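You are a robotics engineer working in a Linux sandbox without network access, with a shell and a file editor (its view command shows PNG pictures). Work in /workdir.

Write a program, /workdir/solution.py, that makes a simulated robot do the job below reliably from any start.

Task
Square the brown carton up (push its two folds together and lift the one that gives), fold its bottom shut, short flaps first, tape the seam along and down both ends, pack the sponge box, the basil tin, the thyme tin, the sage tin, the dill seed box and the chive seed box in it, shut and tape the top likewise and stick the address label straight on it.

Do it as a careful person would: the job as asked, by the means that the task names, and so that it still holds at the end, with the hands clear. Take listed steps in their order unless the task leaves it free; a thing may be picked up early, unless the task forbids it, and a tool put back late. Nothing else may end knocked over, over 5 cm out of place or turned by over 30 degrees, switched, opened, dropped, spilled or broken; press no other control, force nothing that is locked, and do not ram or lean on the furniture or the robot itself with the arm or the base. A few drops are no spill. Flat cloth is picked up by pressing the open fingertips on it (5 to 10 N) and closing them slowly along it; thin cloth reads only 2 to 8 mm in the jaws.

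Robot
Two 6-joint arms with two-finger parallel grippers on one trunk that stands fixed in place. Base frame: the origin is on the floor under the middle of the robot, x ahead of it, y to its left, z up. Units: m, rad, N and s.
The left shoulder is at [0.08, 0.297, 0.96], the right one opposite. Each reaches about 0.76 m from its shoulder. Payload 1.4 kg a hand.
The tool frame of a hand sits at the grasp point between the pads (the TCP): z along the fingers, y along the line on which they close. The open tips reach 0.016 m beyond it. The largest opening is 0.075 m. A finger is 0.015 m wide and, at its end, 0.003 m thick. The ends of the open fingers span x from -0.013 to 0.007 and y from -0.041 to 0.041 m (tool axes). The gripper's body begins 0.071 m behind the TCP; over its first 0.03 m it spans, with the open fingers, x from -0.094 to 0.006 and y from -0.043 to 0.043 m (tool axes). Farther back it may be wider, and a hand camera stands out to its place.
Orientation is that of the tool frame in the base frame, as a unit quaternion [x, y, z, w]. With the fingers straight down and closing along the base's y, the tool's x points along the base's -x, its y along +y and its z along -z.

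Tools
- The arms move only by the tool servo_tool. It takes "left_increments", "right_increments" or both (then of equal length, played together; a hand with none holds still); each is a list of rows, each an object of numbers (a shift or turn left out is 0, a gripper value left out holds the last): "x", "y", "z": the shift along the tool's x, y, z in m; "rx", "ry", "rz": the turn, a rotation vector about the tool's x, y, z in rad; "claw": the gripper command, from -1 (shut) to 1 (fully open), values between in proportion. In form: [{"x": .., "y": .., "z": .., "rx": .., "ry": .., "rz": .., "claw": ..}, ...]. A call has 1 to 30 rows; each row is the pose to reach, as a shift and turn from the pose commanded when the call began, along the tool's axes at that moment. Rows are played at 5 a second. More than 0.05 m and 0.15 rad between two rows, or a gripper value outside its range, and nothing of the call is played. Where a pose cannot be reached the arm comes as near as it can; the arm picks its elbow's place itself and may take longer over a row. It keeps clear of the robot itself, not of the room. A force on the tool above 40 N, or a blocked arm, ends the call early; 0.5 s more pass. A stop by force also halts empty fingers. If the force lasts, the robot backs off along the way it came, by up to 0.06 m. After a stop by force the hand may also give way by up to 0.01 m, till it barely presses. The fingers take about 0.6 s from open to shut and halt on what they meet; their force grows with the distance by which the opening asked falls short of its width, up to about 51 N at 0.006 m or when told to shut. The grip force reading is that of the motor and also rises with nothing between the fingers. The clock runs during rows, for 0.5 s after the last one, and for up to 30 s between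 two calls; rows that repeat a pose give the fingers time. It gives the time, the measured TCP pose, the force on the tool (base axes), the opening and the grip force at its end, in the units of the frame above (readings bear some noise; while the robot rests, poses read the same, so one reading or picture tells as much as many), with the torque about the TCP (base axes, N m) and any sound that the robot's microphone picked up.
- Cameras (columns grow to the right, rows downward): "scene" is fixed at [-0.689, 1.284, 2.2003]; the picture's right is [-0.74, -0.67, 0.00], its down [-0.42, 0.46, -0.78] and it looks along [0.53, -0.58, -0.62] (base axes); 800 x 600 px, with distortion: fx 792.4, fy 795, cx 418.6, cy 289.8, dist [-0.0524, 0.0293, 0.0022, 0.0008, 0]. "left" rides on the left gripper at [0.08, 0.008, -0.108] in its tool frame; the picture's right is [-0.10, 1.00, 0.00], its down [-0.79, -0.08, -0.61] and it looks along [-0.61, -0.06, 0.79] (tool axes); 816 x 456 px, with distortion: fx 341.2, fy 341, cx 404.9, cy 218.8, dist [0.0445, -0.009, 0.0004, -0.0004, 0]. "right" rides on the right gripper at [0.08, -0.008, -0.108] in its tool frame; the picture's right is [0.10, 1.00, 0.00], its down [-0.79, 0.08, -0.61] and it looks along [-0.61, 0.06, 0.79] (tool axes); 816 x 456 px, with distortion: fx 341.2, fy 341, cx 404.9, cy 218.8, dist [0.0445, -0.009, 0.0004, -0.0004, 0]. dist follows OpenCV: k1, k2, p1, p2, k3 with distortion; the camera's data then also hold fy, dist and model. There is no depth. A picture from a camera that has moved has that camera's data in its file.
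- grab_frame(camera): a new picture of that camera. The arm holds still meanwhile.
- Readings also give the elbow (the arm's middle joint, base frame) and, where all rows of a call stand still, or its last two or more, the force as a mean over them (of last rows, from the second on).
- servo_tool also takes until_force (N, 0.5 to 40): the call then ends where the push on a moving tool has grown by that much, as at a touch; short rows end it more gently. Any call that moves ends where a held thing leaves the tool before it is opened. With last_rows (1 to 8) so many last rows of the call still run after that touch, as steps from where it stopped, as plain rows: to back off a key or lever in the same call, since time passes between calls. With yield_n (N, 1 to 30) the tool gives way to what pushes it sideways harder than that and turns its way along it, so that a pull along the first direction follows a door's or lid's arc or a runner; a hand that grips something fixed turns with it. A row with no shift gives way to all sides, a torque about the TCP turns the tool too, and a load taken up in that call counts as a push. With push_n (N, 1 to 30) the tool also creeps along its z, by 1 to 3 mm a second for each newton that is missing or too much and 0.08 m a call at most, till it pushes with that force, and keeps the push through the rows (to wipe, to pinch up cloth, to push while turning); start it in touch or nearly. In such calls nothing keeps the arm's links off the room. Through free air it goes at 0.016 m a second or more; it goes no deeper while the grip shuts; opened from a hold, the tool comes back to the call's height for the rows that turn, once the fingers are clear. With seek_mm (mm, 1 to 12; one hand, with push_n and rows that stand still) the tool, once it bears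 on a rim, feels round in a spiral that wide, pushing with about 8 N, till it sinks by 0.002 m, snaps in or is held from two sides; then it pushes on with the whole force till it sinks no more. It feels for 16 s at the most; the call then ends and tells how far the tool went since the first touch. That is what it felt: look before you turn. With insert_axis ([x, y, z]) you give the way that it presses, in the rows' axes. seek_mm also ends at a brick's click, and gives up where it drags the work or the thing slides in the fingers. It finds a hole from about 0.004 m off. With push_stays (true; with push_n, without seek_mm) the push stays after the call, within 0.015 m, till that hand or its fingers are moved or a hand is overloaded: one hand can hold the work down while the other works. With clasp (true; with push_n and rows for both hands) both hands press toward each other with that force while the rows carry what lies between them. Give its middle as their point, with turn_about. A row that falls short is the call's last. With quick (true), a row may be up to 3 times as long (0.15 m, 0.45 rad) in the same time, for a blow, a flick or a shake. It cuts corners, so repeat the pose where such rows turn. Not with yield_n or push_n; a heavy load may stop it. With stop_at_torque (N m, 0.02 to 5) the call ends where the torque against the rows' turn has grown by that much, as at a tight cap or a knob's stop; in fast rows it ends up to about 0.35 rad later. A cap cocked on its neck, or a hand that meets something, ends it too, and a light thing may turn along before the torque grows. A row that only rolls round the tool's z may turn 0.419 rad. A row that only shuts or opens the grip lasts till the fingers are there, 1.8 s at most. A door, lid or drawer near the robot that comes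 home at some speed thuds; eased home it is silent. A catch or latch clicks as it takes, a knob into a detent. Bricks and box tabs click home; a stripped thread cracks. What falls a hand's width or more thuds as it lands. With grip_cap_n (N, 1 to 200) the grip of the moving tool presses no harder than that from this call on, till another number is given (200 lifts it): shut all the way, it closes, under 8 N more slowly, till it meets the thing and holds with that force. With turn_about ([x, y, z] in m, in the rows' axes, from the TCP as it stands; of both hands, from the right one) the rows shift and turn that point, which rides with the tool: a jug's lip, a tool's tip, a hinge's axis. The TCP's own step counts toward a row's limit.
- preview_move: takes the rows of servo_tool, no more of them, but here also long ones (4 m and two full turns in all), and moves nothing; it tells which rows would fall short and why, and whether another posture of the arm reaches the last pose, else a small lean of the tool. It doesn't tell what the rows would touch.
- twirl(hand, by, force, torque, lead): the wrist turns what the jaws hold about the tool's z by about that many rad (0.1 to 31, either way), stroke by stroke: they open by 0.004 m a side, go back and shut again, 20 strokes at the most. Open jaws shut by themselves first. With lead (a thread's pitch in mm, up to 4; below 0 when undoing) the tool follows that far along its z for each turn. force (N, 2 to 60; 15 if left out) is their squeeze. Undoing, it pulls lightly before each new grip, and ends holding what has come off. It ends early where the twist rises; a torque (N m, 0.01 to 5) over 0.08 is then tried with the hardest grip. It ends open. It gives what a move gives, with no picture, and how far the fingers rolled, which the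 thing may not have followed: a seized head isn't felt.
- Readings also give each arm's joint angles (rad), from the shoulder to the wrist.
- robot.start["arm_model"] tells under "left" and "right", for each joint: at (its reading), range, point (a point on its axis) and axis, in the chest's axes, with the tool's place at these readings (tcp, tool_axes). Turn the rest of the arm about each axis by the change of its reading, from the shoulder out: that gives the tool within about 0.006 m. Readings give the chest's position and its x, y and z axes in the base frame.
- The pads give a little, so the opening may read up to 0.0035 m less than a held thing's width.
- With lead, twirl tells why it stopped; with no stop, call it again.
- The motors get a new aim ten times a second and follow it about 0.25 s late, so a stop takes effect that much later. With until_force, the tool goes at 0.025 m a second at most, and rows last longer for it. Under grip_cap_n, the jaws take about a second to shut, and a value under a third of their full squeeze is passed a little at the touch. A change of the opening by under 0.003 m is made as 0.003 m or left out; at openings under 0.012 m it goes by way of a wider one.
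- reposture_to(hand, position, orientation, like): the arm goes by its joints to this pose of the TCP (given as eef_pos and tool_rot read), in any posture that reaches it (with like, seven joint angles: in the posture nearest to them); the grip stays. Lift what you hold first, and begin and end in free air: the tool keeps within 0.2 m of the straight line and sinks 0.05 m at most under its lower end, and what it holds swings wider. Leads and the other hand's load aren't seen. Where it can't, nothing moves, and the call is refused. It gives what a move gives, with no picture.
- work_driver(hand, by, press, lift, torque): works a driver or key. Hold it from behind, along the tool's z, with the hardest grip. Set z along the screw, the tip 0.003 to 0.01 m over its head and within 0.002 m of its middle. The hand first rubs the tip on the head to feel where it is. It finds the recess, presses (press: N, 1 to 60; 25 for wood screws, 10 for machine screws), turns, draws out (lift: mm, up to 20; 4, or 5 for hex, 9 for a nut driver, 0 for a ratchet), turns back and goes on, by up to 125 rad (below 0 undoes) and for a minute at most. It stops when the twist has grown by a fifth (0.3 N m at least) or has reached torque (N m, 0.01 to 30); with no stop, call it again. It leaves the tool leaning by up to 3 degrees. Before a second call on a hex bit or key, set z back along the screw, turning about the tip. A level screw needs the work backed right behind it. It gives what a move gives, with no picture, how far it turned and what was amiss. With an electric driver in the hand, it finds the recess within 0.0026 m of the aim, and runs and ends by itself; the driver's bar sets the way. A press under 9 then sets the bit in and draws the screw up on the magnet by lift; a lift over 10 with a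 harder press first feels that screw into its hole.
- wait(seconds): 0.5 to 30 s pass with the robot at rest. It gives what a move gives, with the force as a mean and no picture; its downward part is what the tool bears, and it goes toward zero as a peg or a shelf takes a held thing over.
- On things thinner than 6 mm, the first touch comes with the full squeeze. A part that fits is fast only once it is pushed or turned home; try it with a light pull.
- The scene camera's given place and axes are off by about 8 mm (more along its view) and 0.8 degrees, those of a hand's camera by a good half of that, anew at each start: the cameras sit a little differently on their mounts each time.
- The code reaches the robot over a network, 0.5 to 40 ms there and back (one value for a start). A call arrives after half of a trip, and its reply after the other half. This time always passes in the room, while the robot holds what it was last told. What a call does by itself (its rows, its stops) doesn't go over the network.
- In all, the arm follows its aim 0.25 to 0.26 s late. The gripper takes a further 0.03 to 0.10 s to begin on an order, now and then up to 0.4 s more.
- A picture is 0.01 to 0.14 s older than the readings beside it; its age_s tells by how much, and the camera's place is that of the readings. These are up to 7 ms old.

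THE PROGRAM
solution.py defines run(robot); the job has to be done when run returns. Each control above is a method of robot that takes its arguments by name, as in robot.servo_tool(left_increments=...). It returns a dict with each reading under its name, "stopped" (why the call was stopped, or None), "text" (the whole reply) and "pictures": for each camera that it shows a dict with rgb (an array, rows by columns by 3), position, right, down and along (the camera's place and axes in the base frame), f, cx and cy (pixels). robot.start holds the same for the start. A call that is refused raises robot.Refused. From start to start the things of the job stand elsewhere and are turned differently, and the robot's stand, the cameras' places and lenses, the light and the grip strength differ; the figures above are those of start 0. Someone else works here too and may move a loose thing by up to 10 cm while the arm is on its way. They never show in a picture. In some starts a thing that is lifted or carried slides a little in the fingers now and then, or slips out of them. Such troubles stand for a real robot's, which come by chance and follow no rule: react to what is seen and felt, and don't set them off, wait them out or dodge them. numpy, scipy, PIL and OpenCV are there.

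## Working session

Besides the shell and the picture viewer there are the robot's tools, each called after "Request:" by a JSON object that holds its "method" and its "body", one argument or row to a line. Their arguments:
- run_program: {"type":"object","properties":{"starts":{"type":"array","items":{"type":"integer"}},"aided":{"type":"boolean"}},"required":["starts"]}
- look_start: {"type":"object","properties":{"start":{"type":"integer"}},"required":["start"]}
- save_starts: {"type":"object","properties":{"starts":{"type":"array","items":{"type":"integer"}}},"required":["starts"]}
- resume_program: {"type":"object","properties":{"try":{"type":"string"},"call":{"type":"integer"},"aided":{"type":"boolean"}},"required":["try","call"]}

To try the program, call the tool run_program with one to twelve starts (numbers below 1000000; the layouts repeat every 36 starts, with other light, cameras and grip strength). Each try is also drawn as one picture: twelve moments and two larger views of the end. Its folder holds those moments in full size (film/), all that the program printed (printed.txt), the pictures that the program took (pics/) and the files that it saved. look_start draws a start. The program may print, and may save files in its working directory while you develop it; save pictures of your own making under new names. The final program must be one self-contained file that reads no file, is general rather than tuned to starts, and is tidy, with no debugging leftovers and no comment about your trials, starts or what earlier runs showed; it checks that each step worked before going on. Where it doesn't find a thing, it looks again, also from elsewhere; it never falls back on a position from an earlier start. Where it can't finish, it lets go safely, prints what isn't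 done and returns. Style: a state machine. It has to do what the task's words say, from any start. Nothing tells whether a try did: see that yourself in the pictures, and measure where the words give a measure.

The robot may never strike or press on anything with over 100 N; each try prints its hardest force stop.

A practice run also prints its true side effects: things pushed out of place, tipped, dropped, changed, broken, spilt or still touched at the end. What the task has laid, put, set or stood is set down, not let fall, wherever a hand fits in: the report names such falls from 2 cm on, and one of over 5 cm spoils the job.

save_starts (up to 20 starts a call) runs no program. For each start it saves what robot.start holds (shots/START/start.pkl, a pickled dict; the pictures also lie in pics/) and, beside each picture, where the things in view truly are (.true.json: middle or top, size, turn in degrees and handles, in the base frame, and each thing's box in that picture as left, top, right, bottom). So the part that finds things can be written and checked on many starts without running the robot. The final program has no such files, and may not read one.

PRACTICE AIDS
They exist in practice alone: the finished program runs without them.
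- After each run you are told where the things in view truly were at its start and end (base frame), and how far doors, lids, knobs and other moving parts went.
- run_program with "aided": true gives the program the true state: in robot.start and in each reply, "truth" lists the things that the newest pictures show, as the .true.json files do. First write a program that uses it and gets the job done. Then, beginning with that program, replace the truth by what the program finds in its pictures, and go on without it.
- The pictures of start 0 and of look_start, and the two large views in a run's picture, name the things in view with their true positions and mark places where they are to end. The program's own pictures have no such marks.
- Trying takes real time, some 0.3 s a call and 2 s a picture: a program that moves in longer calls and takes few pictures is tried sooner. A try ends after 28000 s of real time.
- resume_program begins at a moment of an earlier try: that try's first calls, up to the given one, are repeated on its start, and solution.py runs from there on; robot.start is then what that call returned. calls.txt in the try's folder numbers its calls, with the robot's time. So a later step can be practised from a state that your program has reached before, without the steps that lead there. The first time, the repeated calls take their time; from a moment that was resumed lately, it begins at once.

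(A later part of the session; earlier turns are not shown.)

```bash
cd /workdir; cat src/a_geometry.py src/b_arms.py
```

```text
"""Square up a carton, tape its bottom, pack it, tape its top and label it."""
import itertools
import re
from dataclasses import dataclass, field

import cv2
import numpy as np
from scipy.linalg import block_diag
from scipy.optimize import least_squares
from scipy.spatial.distance import cdist
from scipy.spatial.transform import Rotation

# ------------------------------------------------------------------ geometry

rad, deg, norm = np.radians, np.degrees, np.linalg.norm
X, Y, Z = np.eye(3)


def vec(*values):
    return np.array(values, float)


def unit(v):
    return np.asarray(v, float) / norm(v)


def wrap(angle, period=2 * np.pi):
    return (angle + period / 2) % period - period / 2


def rot(v):
    return Rotation.from_rotvec(v).as_matrix()


def rotvec(R):
    return Rotation.from_matrix(R).as_rotvec()


def Rx(a):
    c, s = np.cos(a), np.sin(a)
    return np.array([[1.0, 0, 0], [0, c, -s], [0, s, c]])


def Ry(a):
    c, s = np.cos(a), np.sin(a)
    return np.array([[c, 0, s], [0, 1.0, 0], [-s, 0, c]])


def Rz(a):
    c, s = np.cos(a), np.sin(a)
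    return np.array([[c, -s, 0], [s, c, 0], [0, 0, 1.0]])


def axes(z, x):
    """The orientation with this z axis whose x axis is nearest to x."""
    z = unit(z)
    x = unit(np.asarray(x, float) - z * np.dot(z, x))
    return np.column_stack([x, np.cross(z, x), z])


def pose(p=(0, 0, 0), R=np.eye(3)):
    T = np.eye(4)
    T[:3, :3], T[:3, 3] = R, p
    return T


def nudge(x):
    """The pose given by a shift and a rotation vector."""
    return pose(x[:3], rot(x[3:6]))


def inv(T):
    return pose(-T[:3, :3].T @ T[:3, 3], T[:3, :3].T)


def apply(T, points):
    return np.asarray(points, float) @ T[:3, :3].T + T[:3, 3]


def shifted(T, d):
    return pose(T[:3, 3] + d, T[:3, :3])


def raised(T, height):
    return shifted(T, Z * height)


def yaw_of(T):
    return np.arctan2(T[1, 0], T[0, 0])


def apart(A, B):
    """Distance and angle between two poses."""
    cosine = (np.trace(A[:3, :3].T @ B[:3, :3]) - 1) / 2
    return norm(A[:3, 3] - B[:3, 3]), np.arccos(np.clip(cosine, -1, 1))


def blend(A, B, t):
    turn = rotvec(A[:3, :3].T @ B[:3, :3])
    return pose(A[:3, 3] + (B[:3, 3] - A[:3, 3]) * t, A[:3, :3] @ rot(turn * t))


def grid(*ranges):
    return np.array(list(itertools.product(*ranges)), float)


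def balls(points, radius=0.0):
    """Spheres as rows of x, y, z, radius."""
    points = np.atleast_2d(points)
    return np.c_[points, np.full(len(points), radius)]


def carried(T, spheres):
    return np.c_[apply(T, spheres[:, :3]), spheres[:, 3]]


def box_distance(points, T, half):
    """Signed distance of points from the box with pose T."""
    d = np.abs((points - T[:3, 3]) @ T[:3, :3]) - half
    return norm(np.maximum(d, 0), axis=1) + np.minimum(d.max(1), 0)


# ------------------------------------------------------------------ the arms

LEFT, RIGHT = HANDS = ('left', 'right')
SIDE = {LEFT: 1.0, RIGHT: -1.0}
OTHER = {LEFT: RIGHT, RIGHT: LEFT}
DOWN = np.diag([-1.0, 1.0, -1.0])
LIMITS = np.array([[-2.58, 3.02], [-1.536, 2.06], [0.035, 3.054], [-1.536, 1.536], [0.035, 3.107], [-2.06, 2.06]])
UPPER_ARM, FOREARM, WRIST_LINK = 0.264, vec(-0.06, 0, 0.245), 0.074
WRIST_TO_TCP = vec(0.044, 0, 0.1663)
FINGERTIP = vec(0, 0, 0.016)
JAW = 0.075
STIFFNESS = vec(350, 350, 300, 11, 10.5, 11)
RESTING = vec(0, 0.2, 1.7, 1.24, 1.57, 0)
LEVERS = vec(0.45, 0.45, 0.35, 0.25, 0.2, 0.15)


def shoulder(hand):
    return vec(0.06, 0.3 * SIDE[hand], 0.96)


def chain(hand, q):
    """The joints' places, the wrist link's orientation and the tool pose."""
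    mirror = -SIDE[hand]
    A = Rz(mirror * q[0])
    top = shoulder(hand) + 0.02 * A[:, 0]
    elbow = top + A @ Ry(q[1])[:, 2] * UPPER_ARM
    knuckle = elbow + A @ Ry(q[1] + q[2]) @ FOREARM
    link = A @ Ry(q[1] + q[2] + q[3])
    wrist = knuckle + link[:, 2] * WRIST_LINK
    R = link @ Rx(mirror * (q[4] - np.pi / 2)) @ Rz(mirror * q[5])
    return (top, elbow, knuckle, wrist), link, pose(wrist + R @ WRIST_TO_TCP, R)


def forward(hand, q):
    return chain(hand, q)[2]


def inverse(hand, T):
    """Joint angles for a tool pose, and how far they keep from their limits."""
    mirror, R = -SIDE[hand], T[:3, :3]
    wrist = T[:3, 3] - R @ WRIST_TO_TCP - shoulder(hand)
    azimuth = np.arctan2(wrist[1], wrist[0])
    M = Rz(-azimuth) @ R
    pitch = wrap(np.arctan2(M[0, 2], M[2, 2]) - 2.1) + 2.1
    out = np.hypot(*wrist[:2]) - 0.02 - WRIST_LINK * np.sin(pitch)
    up = wrist[2] - WRIST_LINK * np.cos(pitch)
    a, b, d = UPPER_ARM, norm(FOREARM), np.hypot(out, up)
    bend = np.arccos(np.clip((d * d - a * a - b * b) / (2 * a * b), -1, 1))
    lift = np.arctan2(out, up) - np.arctan2(b * np.sin(bend), a + b * np.cos(bend))
    elbow = bend + np.arctan2(-FOREARM[0], FOREARM[2])
    swing = np.arcsin(np.clip(-M[1, 2], -1, 1))
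    q = vec(mirror * azimuth, lift, elbow, pitch - lift - elbow, mirror * swing + np.pi / 2,
            mirror * np.arctan2(M[1, 0], M[1, 1]))
    return q, min((q - LIMITS[:, 0]).min(), (LIMITS[:, 1] - q).min(), (a + b - 0.002 - d) * 10)


def joint_axes(hand, q):
    (top, elbow, knuckle, wrist), link, T = chain(hand, q)
    mirror, across = -SIDE[hand], link[:, 1]
    origins = np.array([shoulder(hand), top, elbow, knuckle, wrist, wrist])
    return origins, np.array([mirror * Z, across, across, across, mirror * link[:, 0], mirror * T[:3, 2]]), T


def torques(hand, q, point, force):
    origins, directions, _ = joint_axes(hand, q)
    return np.cross(directions, point - origins) @ force


RESTING_LEVERS = {hand: torques(hand, RESTING, forward(hand, RESTING)[:3, 3], np.eye(3)).T for hand in HANDS}


def droop(hand, q):
    """What the arm's own weight bends each joint beyond its reading."""
    origins, directions, T = joint_axes(hand, q)
    centres = np.r_[(origins[1:4] + origins[2:5]) / 2, [origins[4], origins[4] + T[:3, :3] @ vec(0.005, 0, 0.07)]]
    weights = 9.81 * vec(1.4, 1.0, 0.45, 0.4, 0.75) * (np.arange(1, 6) >= np.arange(6)[:, None])
    moments = weights @ centres - weights.sum(1)[:, None] * origins
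    torque = (np.cross(Z, moments) * directions).sum(1)
    return rad(vec(0, 0.03, 0.03, 0.3, 0.3, 0) * torque + vec(0, 0.05, 0.1, 0.15, 0.15, 0.15) * np.tanh(torque / 0.05))


def actual(hand, q, errors):
    """The tool's pose at readings q, given the joints' errors and the tool's shift in the resting posture."""
    return shifted(forward(hand, q + errors[:6] + droop(hand, q)), errors[6:9] - RESTING_LEVERS[hand] @ errors[:6])


def pressing(hand, T, force, point=FINGERTIP):
    """The pose to command so that the soft arm stands at T while a point of the tool exerts a force."""
    q = inverse(hand, T)[0]
    bent = q + torques(hand, q, apply(T, point), np.asarray(force, float)) / STIFFNESS
    return forward(hand, bent) @ inv(forward(hand, q)) @ T


def reachable(hand, T):
    """T itself, or the pose nearest to it that the arm can take."""
    q, margin = inverse(hand, T)
    if margin > 0.008:
        return T

    def miss(q):
        P = forward(hand, q)
        return np.r_[P[:3, 3] - T[:3, 3], 0.015 * rotvec(P[:3, :3] @ T[:3, :3].T)]

    low, high = LIMITS[:, 0] + 0.008, LIMITS[:, 1] - 0.008
    low[2] = 0.45
    return forward(hand, least_squares(miss, np.clip(q, low + 1e-4, high - 1e-4), bounds=(low, high), max_nfev=25).x)


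def hand_shape(width):
    steps = np.linspace(0, 1, 7)[:, None]
    edges = [vec(x0, side * (width / 2 + y0), 0.016) * (1 - steps) + vec(x1, side * (width / 2 + y1), -0.056) * steps
             for side in (-1, 1) for x0, x1 in ((0.007, 0.007), (-0.004, -0.045), (-0.014, -0.096))
             for y0, y1 in ((0, 0), (0.003, 0.028))]
    slide = 0.045 + 0.28 * width
    plate = grid(np.linspace(-0.094, 0.006, 5), np.linspace(-slide, slide, 5), (-0.06, -0.086))
    return np.r_[balls(np.concatenate(edges)), balls(plate),
                 balls(grid([-0.044], [0], (-0.11, -0.14, -0.17)), 0.032),
                 balls(grid((0, 0.025, 0.05), [0], [-0.123]), 0.012), balls(vec(0.088, 0, -0.12), 0.028)]


def arm_shape(hand, q):
    """Spheres around the links, without the hand."""
    (top, elbow, knuckle, wrist), link, T = chain(hand, q)
    steps = np.linspace(0, 1, 7)[:, None]
    return T, np.r_[balls(top + (elbow - top) * steps[2:], 0.05), balls(elbow + (knuckle - elbow) * steps[1:], 0.045),
                    balls(wrist - link[:, 0] * vec(0, 0.04, 0.07)[:, None], 0.036),
                    balls((knuckle + wrist) / 2 - link[:, 0] * 0.06, 0.036)]


def camera_mount(hand, errors=np.zeros(15)):
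    side = SIDE[hand]
    R = axes((-0.609, -0.059 * side, 0.791), (-0.097 * side, 0.9953, 0))
    return pose((0.08, 0.008 * side, -0.1077), R) @ nudge(errors[9:])
```

```bash
cd /workdir; cat src/c_rig.py src/d_sight.py
```

```text
# ------------------------------------------------------------------ moving

TABLE = 0.74
ROW_TIME = 0.2


class Trouble(Exception):
    """A step did not work."""


class Rig:
    """Both arms, in calibrated poses, and what they must keep clear of."""

    def __init__(self, robot):
        self.robot = robot
        self.reply = robot.start
        self.errors = {hand: np.zeros(15) for hand in HANDS}
        self.aim = {hand: self.at(hand) for hand in HANDS}
        self.loads = {hand: np.zeros((0, 4)) for hand in HANDS}
        self.obstacles = {'table': (pose((0.7, 0, TABLE - 0.3)), vec(0.5, 1.2, 0.3)),
                          'stand': (pose((0, 0, 0.868)), vec(0.14, 0.48, 0.028)),
                          'column': (pose((0, 0, 0.5)), vec(0.1, 0.1, 0.35)),
                          'mast': (pose((-0.04, 0, 1.3)), vec(0.03, 0.03, 0.4))}
        self.random = np.random.default_rng(0)

    def calibrate(self, errors):
        told = {hand: self.told(hand, self.aim[hand]) for hand in HANDS}
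        self.errors = dict(zip(HANDS, errors))
        self.aim = {hand: self.true(hand, told[hand]) for hand in HANDS}

    def true(self, hand, T):
        """Where the tool is when the motors read T."""
        q = inverse(hand, T)[0]
        return actual(hand, q, self.errors[hand]) @ inv(forward(hand, q)) @ T

    def told(self, hand, T):
        """What the motors read when the tool is at T."""
        guess = T
        for _ in range(3):
            guess = guess @ inv(self.true(hand, guess)) @ T
        return guess

    def reading(self, hand):
        return pose(self.reply[hand + '_eef_pos'], Rotation.from_quat(self.reply[hand + '_tool_rot']).as_matrix())

    def at(self, hand):
        return self.true(hand, self.reading(hand))

    def width(self, hand):
        return self.reply[hand + '_gripper_width']

    def force(self, hand):
        return np.array(self.reply[hand + '_contact_force'])

    def margin(self, hand, T):
        """How far the joints keep from their limits with the tool at T."""
        return inverse(hand, self.told(hand, T))[1]

    def play(self, rows, claw=None, **options):
        """Play rows of {hand: pose}; false if the robot stopped early."""
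        for first in range(0, len(rows), 30):
            part = rows[first:first + 30]
            sent = {hand: [reachable(hand, self.told(hand, row[hand])) for row in part] for hand in part[0]}
            increments = {}
            for hand, poses in sent.items():
                back = inv(self.told(hand, self.aim[hand]))
                steps = [np.r_[D[:3, 3], rotvec(D[:3, :3])].tolist() for D in (back @ T for T in poses)]
                grip = {'claw': float(claw[hand])} if claw and hand in claw else {}
                increments[hand + '_increments'] = [dict(zip(('x', 'y', 'z', 'rx', 'ry', 'rz'), s), **grip) for s in steps]
            self.reply = self.robot.servo_tool(**increments, **options)
            short = re.search(r'out of reach.*?row (\d+)', self.reply['text'])
            for hand, poses in sent.items():
                last = poses[int(short.group(1)) - 1 if short else -1]
                self.aim[hand] = self.at(hand) if self.reply['stopped'] else self.true(hand, last)
            if self.reply['stopped'] or short:
                return False
        return True

    def move(self, goals, speed=0.1, turn=0.5, dwell=0, **options):
        """Move the hands together in straight lines through {hand: pose or poses}."""
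        goals = {hand: goal if isinstance(goal, list) else [goal] for hand, goal in goals.items()}
        rows, last = [], {hand: self.aim[hand] for hand in goals}
        for index in range(max(map(len, goals.values()))):
            goal = {hand: poses[min(index, len(poses) - 1)] for hand, poses in goals.items()}
            seconds = max(max(vec(*apart(last[hand], goal[hand])) / (speed, turn)) for hand in goals)
            count = max(1, int(np.ceil(seconds / ROW_TIME - 0.01)))
            rows += [{hand: blend(last[hand], goal[hand], k / count) for hand in goals} for k in range(1, count + 1)]
            last = goal
        return self.play(rows + [last] * dwell, **options)

    def grip(self, hand, opening, **options):
        """Set the jaws to an opening in metres; 0 shuts them."""
        return self.play([{hand: self.aim[hand]}] * 4, claw={hand: claw_for(opening)}, **options)

    def shape(self, hand, q, width=None):
        T, links = arm_shape(hand, q)
        tool = np.r_[hand_shape(self.width(hand) if width is None else width), self.loads[hand]]
        return np.r_[links, carried(T, tool)]

    def clearance(self, hand, q, width=None, ignore=(), other=None):
        """The least distance of an arm from the obstacles and from the other arm's spheres."""
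        spheres = self.shape(hand, q, width)
        gaps = [(box_distance(spheres[:, :3], *box) - spheres[:, 3]).min()
                for name, box in self.obstacles.items() if name not in ignore]
        if other is not None:
            gaps.append((cdist(spheres[:, :3], other[:, :3]) - spheres[:, 3:] - other[:, 3]).min() - 0.01)
        return min(gaps)

    def standing(self, hand):
        return self.shape(hand, inverse(hand, self.at(hand))[0])

    def plan(self, hand, start, goal, width):
        """Joint waypoints from start to goal that keep clear of everything, or None."""
        other = self.standing(OTHER[hand])
        ends = [(q, self.clearance(hand, q, width, other=other)) for q in (start, goal)]

        def length(a, b):
            return norm((a - b) * LEVERS, axis=-1)

        def free(a, b):
            for q in np.linspace(a, b, int(length(a, b) / 0.015) + 2)[1:]:
                need = min(0.035, *(gap + 0.15 * length(q, end) for end, gap in ends)) - 0.004
                if self.clearance(hand, q, width, other=other) < need:
                    return False
            return True

        if free(start, goal):
            return [start, goal]
        trees = [[start]], [[goal]]
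        low = np.maximum(np.minimum(start, goal) - 0.9, LIMITS[:, 0] + 0.09)
        high = np.minimum(np.maximum(start, goal) + 0.9, LIMITS[:, 1] - 0.09)
        for attempt in range(1500):
            grown, far = trees[attempt % 2], trees[1 - attempt % 2]
            sample = self.random.uniform(low, high)
            branch = min(grown, key=lambda path: length(path[-1], sample))
            q = branch[-1] + (sample - branch[-1]) * min(1, 0.12 / length(branch[-1], sample))
            if not free(branch[-1], q):
                continue
            grown.append(branch + [q])
            near = min(far, key=lambda path: length(path[-1], q))
            if free(q, near[-1]):
                path = (grown[-1] + near[::-1])[::-1 if attempt % 2 else 1]
                short = [start]
                while len(path) > 1:
                    skip = next(k for k in range(len(path) - 1, 0, -1) if k == 1 or free(path[0], path[k]))
                    path = path[skip:]
                    short.append(path[0])
                return short
        return None

    def travel(self, hand, T, opening=None, speed=0.22):
        """Take a hand through free air to T, setting its jaws on the way."""
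        T = self.true(hand, reachable(hand, self.told(hand, T)))
        width = max(self.width(hand), opening or 0)
        path = self.plan(hand, inverse(hand, self.aim[hand])[0], inverse(hand, T)[0], width)
        if path is None:
            raise Trouble(f'no free way for the {hand} hand')
        rows = []
        for a, b in zip(path, path[1:]):
            fine = [forward(hand, q) for q in np.linspace(a, b, 21)]
            seconds = 20 * max(max(vec(*apart(A, B)) / (speed, 3 * speed)) for A, B in zip(fine, fine[1:]))
            pace = np.ones(int(seconds / ROW_TIME) + 3)
            pace[[1, -2]], pace[[0, -1]] = 0.7, 0.35
            rows += [{hand: forward(hand, a + (b - a) * t)} for t in np.cumsum(pace) / pace.sum()]
        if not self.play(rows, claw=None if opening is None else {hand: claw_for(opening)}):
            raise Trouble(f'the {hand} hand was stopped on its way')


def claw_for(opening):
    return float(np.clip(2 * opening / JAW - 1, -1, 1))


# ------------------------------------------------------------------ pictures and calibration

ERROR_SIZES = np.r_[rad([0.25, 0.4, 0.6, 2.5, 1.5, 1.5]), [0.003] * 3, [0.003, 0.003, 0.004], rad([0.6] * 3)]
WOBBLE = np.r_[[0.0006] * 3, rad([0.12] * 3)]


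class View:
    """A picture and the pose of the camera that took it."""

    def __init__(self, picture, hand=None, q=None):
        self.rgb, self.hand, self.q = picture['rgb'], hand, q
        self.lens = np.array([[picture['f'], 0, picture['cx']], [0, picture['fy'], picture['cy']], [0, 0, 1]])
        self.dist = np.array(picture['dist'], float)
        self.pose = pose(picture['position'], np.column_stack([picture[k] for k in ('right', 'down', 'along')]))

    def place(self, errors):
        self.pose = actual(self.hand, self.q, errors) @ camera_mount(self.hand, errors)
        return self.pose

    def slopes(self, pixels):
        return cv2.undistortPoints(np.array(pixels, float).reshape(-1, 1, 2), self.lens, self.dist).reshape(-1, 2)

    def rays(self, pixels):
        slopes = self.slopes(pixels)
        return np.c_[slopes, np.ones(len(slopes))] @ self.pose[:3, :3].T

    def at_height(self, pixels, height):
        rays, eye = self.rays(pixels), self.pose[:3, 3]
        return eye + rays * ((height - eye[2]) / rays[:, 2:])

    def project(self, points):
        """Pixels of points; far outside the picture for those that the lens does not cover."""
        x, y, depth = np.moveaxis((np.asarray(points, float) - self.pose[:3, 3]) @ self.pose[:3, :3], -1, 0)
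        x, y = (a / np.maximum(depth, 1e-4) for a in (x, y))
        k1, k2, p1, p2, k3 = self.dist
        r = x * x + y * y
        gain = 1 + r * (k1 + r * (k2 + r * k3))
        bent = np.stack([x * gain + 2 * p1 * x * y + p2 * (r + 2 * x * x), y * gain + 2 * p2 * x * y + p1 * (r + 2 * y * y)], -1)
        covered = r < 1.3 * norm(self.lens[:2, 2] / self.lens[0, 0]) ** 2
        return np.where(covered[..., None], bent * self.lens.diagonal()[:2] + self.lens[:2, 2], -1e4)


def find_tracks(views):
    """Marks seen in three or more views, each as rows of view number and the two slopes of its ray."""
    sift = cv2.SIFT_create(nfeatures=2500, contrastThreshold=0.012)
    greys = [cv2.cvtColor(view.rgb, cv2.COLOR_RGB2GRAY) for view in views]
    spots, marks = [], []
    for grey, view in zip(greys, views):
        same = np.array([g for g, other in zip(greys, views) if other.hand == view.hand])
        gripper = (np.percentile(same, 80, axis=0) < 0.55 * np.median(same) + 15).astype('uint8')
        gripper[420:] = 1
        free = cv2.resize(1 - cv2.dilate(gripper, np.ones((11, 11))), None, fx=2, fy=2)
        even = np.clip(grey * (120 / np.median(grey)), 0, 255).astype('uint8')
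        keys, words = sift.detectAndCompute(cv2.resize(even, None, fx=2, fy=2, interpolation=cv2.INTER_CUBIC), free)
        spots.append(view.slopes(np.array([key.pt for key in keys]) / 2 - 0.375))
        marks.append(np.sqrt(words / words.sum(1, keepdims=True)))
    parent = {}

    def root(a):
        while parent.setdefault(a, a) != a:
            a = parent[a]
        return a

    for i, j in itertools.combinations(range(len(views)), 2):
        likeness = marks[i] @ marks[j].T
        rows, best = np.arange(len(likeness)), likeness.argmax(1)
        mutual, top = likeness.argmax(0)[best] == rows, likeness[rows, best]
        likeness[rows, best] = 0
        good = np.flatnonzero(mutual & (1 - top < 0.6 * (1 - likeness.max(1))))
        if len(good) >= 15:
            fits = cv2.findEssentialMat(spots[i][good], spots[j][best[good]], np.eye(3), cv2.RANSAC, 0.999, 0.0024)[1]
            for a in good[fits.ravel() > 0] if fits is not None and fits.sum() >= 12 else ():
                parent[root((i, a))] = root((j, best[a]))
    groups = {}
    for a in list(parent):
        groups.setdefault(root(a), []).append(a)
    return [np.array([(i, *spots[i][k]) for i, k in group]) for group in groups.values()
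            if len({i for i, _ in group}) == len(group) >= 3]


def meeting_point(eyes, rays):
    """Where rays come nearest to each other, and how well that is defined."""
    rays = rays / norm(rays, axis=1, keepdims=True)
    across = np.eye(3) - rays[:, :, None] * rays[:, None, :]
    total = across.sum(0)
    return np.linalg.solve(total + 1e-9 * np.eye(3), np.einsum('nij,nj->i', across, eyes)), np.linalg.eigvalsh(total)[0]


def adjust(views, tracks):
    """Bundle adjustment: both arms' errors, the marks' places and how many marks each view shows."""
    count, arms = len(views), [HANDS.index(view.hand) for view in views]
    errors, wobble = np.zeros((2, 15)), np.zeros((count, 6))

    def cameras():
        return np.array([view.place(errors[arm]) @ nudge(w) for view, arm, w in zip(views, arms, wobble)])

    C, points, seen = cameras(), [], []
    for track in tracks:
        i = track[:, 0].astype(int)
        rays = np.einsum('nij,nj->ni', C[i, :3, :3], np.c_[track[:, 1:], np.ones(len(i))])
        point, spread = meeting_point(C[i, :3, 3], rays)
        if spread > 0.02 and 0.2 < point[0] < 1.2 and 0.6 < point[2] < 1.3 and (((point - C[i, :3, 3]) * rays).sum(1) > 0.1).all():
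            seen.append(np.c_[track, np.full(len(i), len(points))])
            points.append(point)
    if len(points) < 50:
        raise Trouble('too few marks to calibrate on')
    seen, points = np.concatenate(seen), np.array(points)
    i, slopes, j = seen[:, 0].astype(int), seen[:, 1:3], seen[:, 3].astype(int)
    sizes, pixel = np.r_[ERROR_SIZES, ERROR_SIZES, np.tile(WOBBLE, count)], 0.5 / views[0].lens[0, 0]
    for step in range(22):
        C = cameras()
        local = np.einsum('nji,nj->ni', C[i, :3, :3], points[j] - C[i, :3, 3])
        depth = np.maximum(local[:, 2:], 0.05)
        miss = (local[:, :2] / depth - slopes) / pixel
        weight = 1 / (1 + (norm(miss, axis=1) / max(1.2, 60 * 0.7 ** step)) ** 2)
        lens = np.concatenate([np.eye(2) / depth[:, None], (-local[:, :2] / depth ** 2)[:, :, None]], axis=2) / pixel
        by_camera = np.concatenate([-lens, np.cross(lens, local[:, None])], axis=2)
        by_point = lens @ C[i, :3, :3].transpose(0, 2, 1)
        Wc, Wp = (J.transpose(0, 2, 1) * weight[:, None, None] for J in (by_camera, by_point))
        Hp, gp = np.tile(10 * np.eye(3), (len(points), 1, 1)), np.zeros((len(points), 3))
        Hc, gc, joint = np.zeros((count, 6, 6)), np.zeros((count, 6)), np.zeros((len(points), count, 6, 3))
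        np.add.at(Hp, j, Wp @ by_point)
        np.add.at(gp, j, (Wp @ miss[:, :, None])[..., 0])
        np.add.at(Hc, i, Wc @ by_camera)
        np.add.at(gc, i, (Wc @ miss[:, :, None])[..., 0])
        joint[j, i] = Wc @ by_point
        joint, Hp = joint.reshape(len(points), count * 6, 3), np.linalg.inv(Hp)
        H = block_diag(*Hc) - np.tensordot(joint @ Hp, joint, ([0, 2], [0, 2]))
        g = gc.ravel() - np.einsum('pij,pj->i', joint @ Hp, gp)
        M = np.c_[np.zeros((count * 6, 30)), np.eye(count * 6)]
        for k, (view, arm) in enumerate(zip(views, arms)):
            moved = [view.place(errors[arm] + change) for change in np.eye(15) * 1e-5]
            moved = inv(view.place(errors[arm])) @ moved
            M[k * 6:k * 6 + 6, arm * 15:arm * 15 + 15] = np.c_[moved[:, :3, 3], rotvec(moved[:, :3, :3])].T / 1e-5
        change = -np.linalg.solve(M.T @ H @ M + np.diag(sizes ** -2), M.T @ g + np.r_[errors.ravel(), wobble.ravel()] / sizes ** 2)
        errors += change[:30].reshape(2, 15)
        wobble += change[30:].reshape(count, 6)
        points -= np.einsum('pij,pj->pi', Hp, gp + np.einsum('pji,j->pi', joint, M @ change))
    for view, camera in zip(views, cameras()):
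        view.pose = camera
    return errors, points[np.bincount(j, weight > 0.5) >= 3], np.bincount(i, weight > 0.5, count)
```

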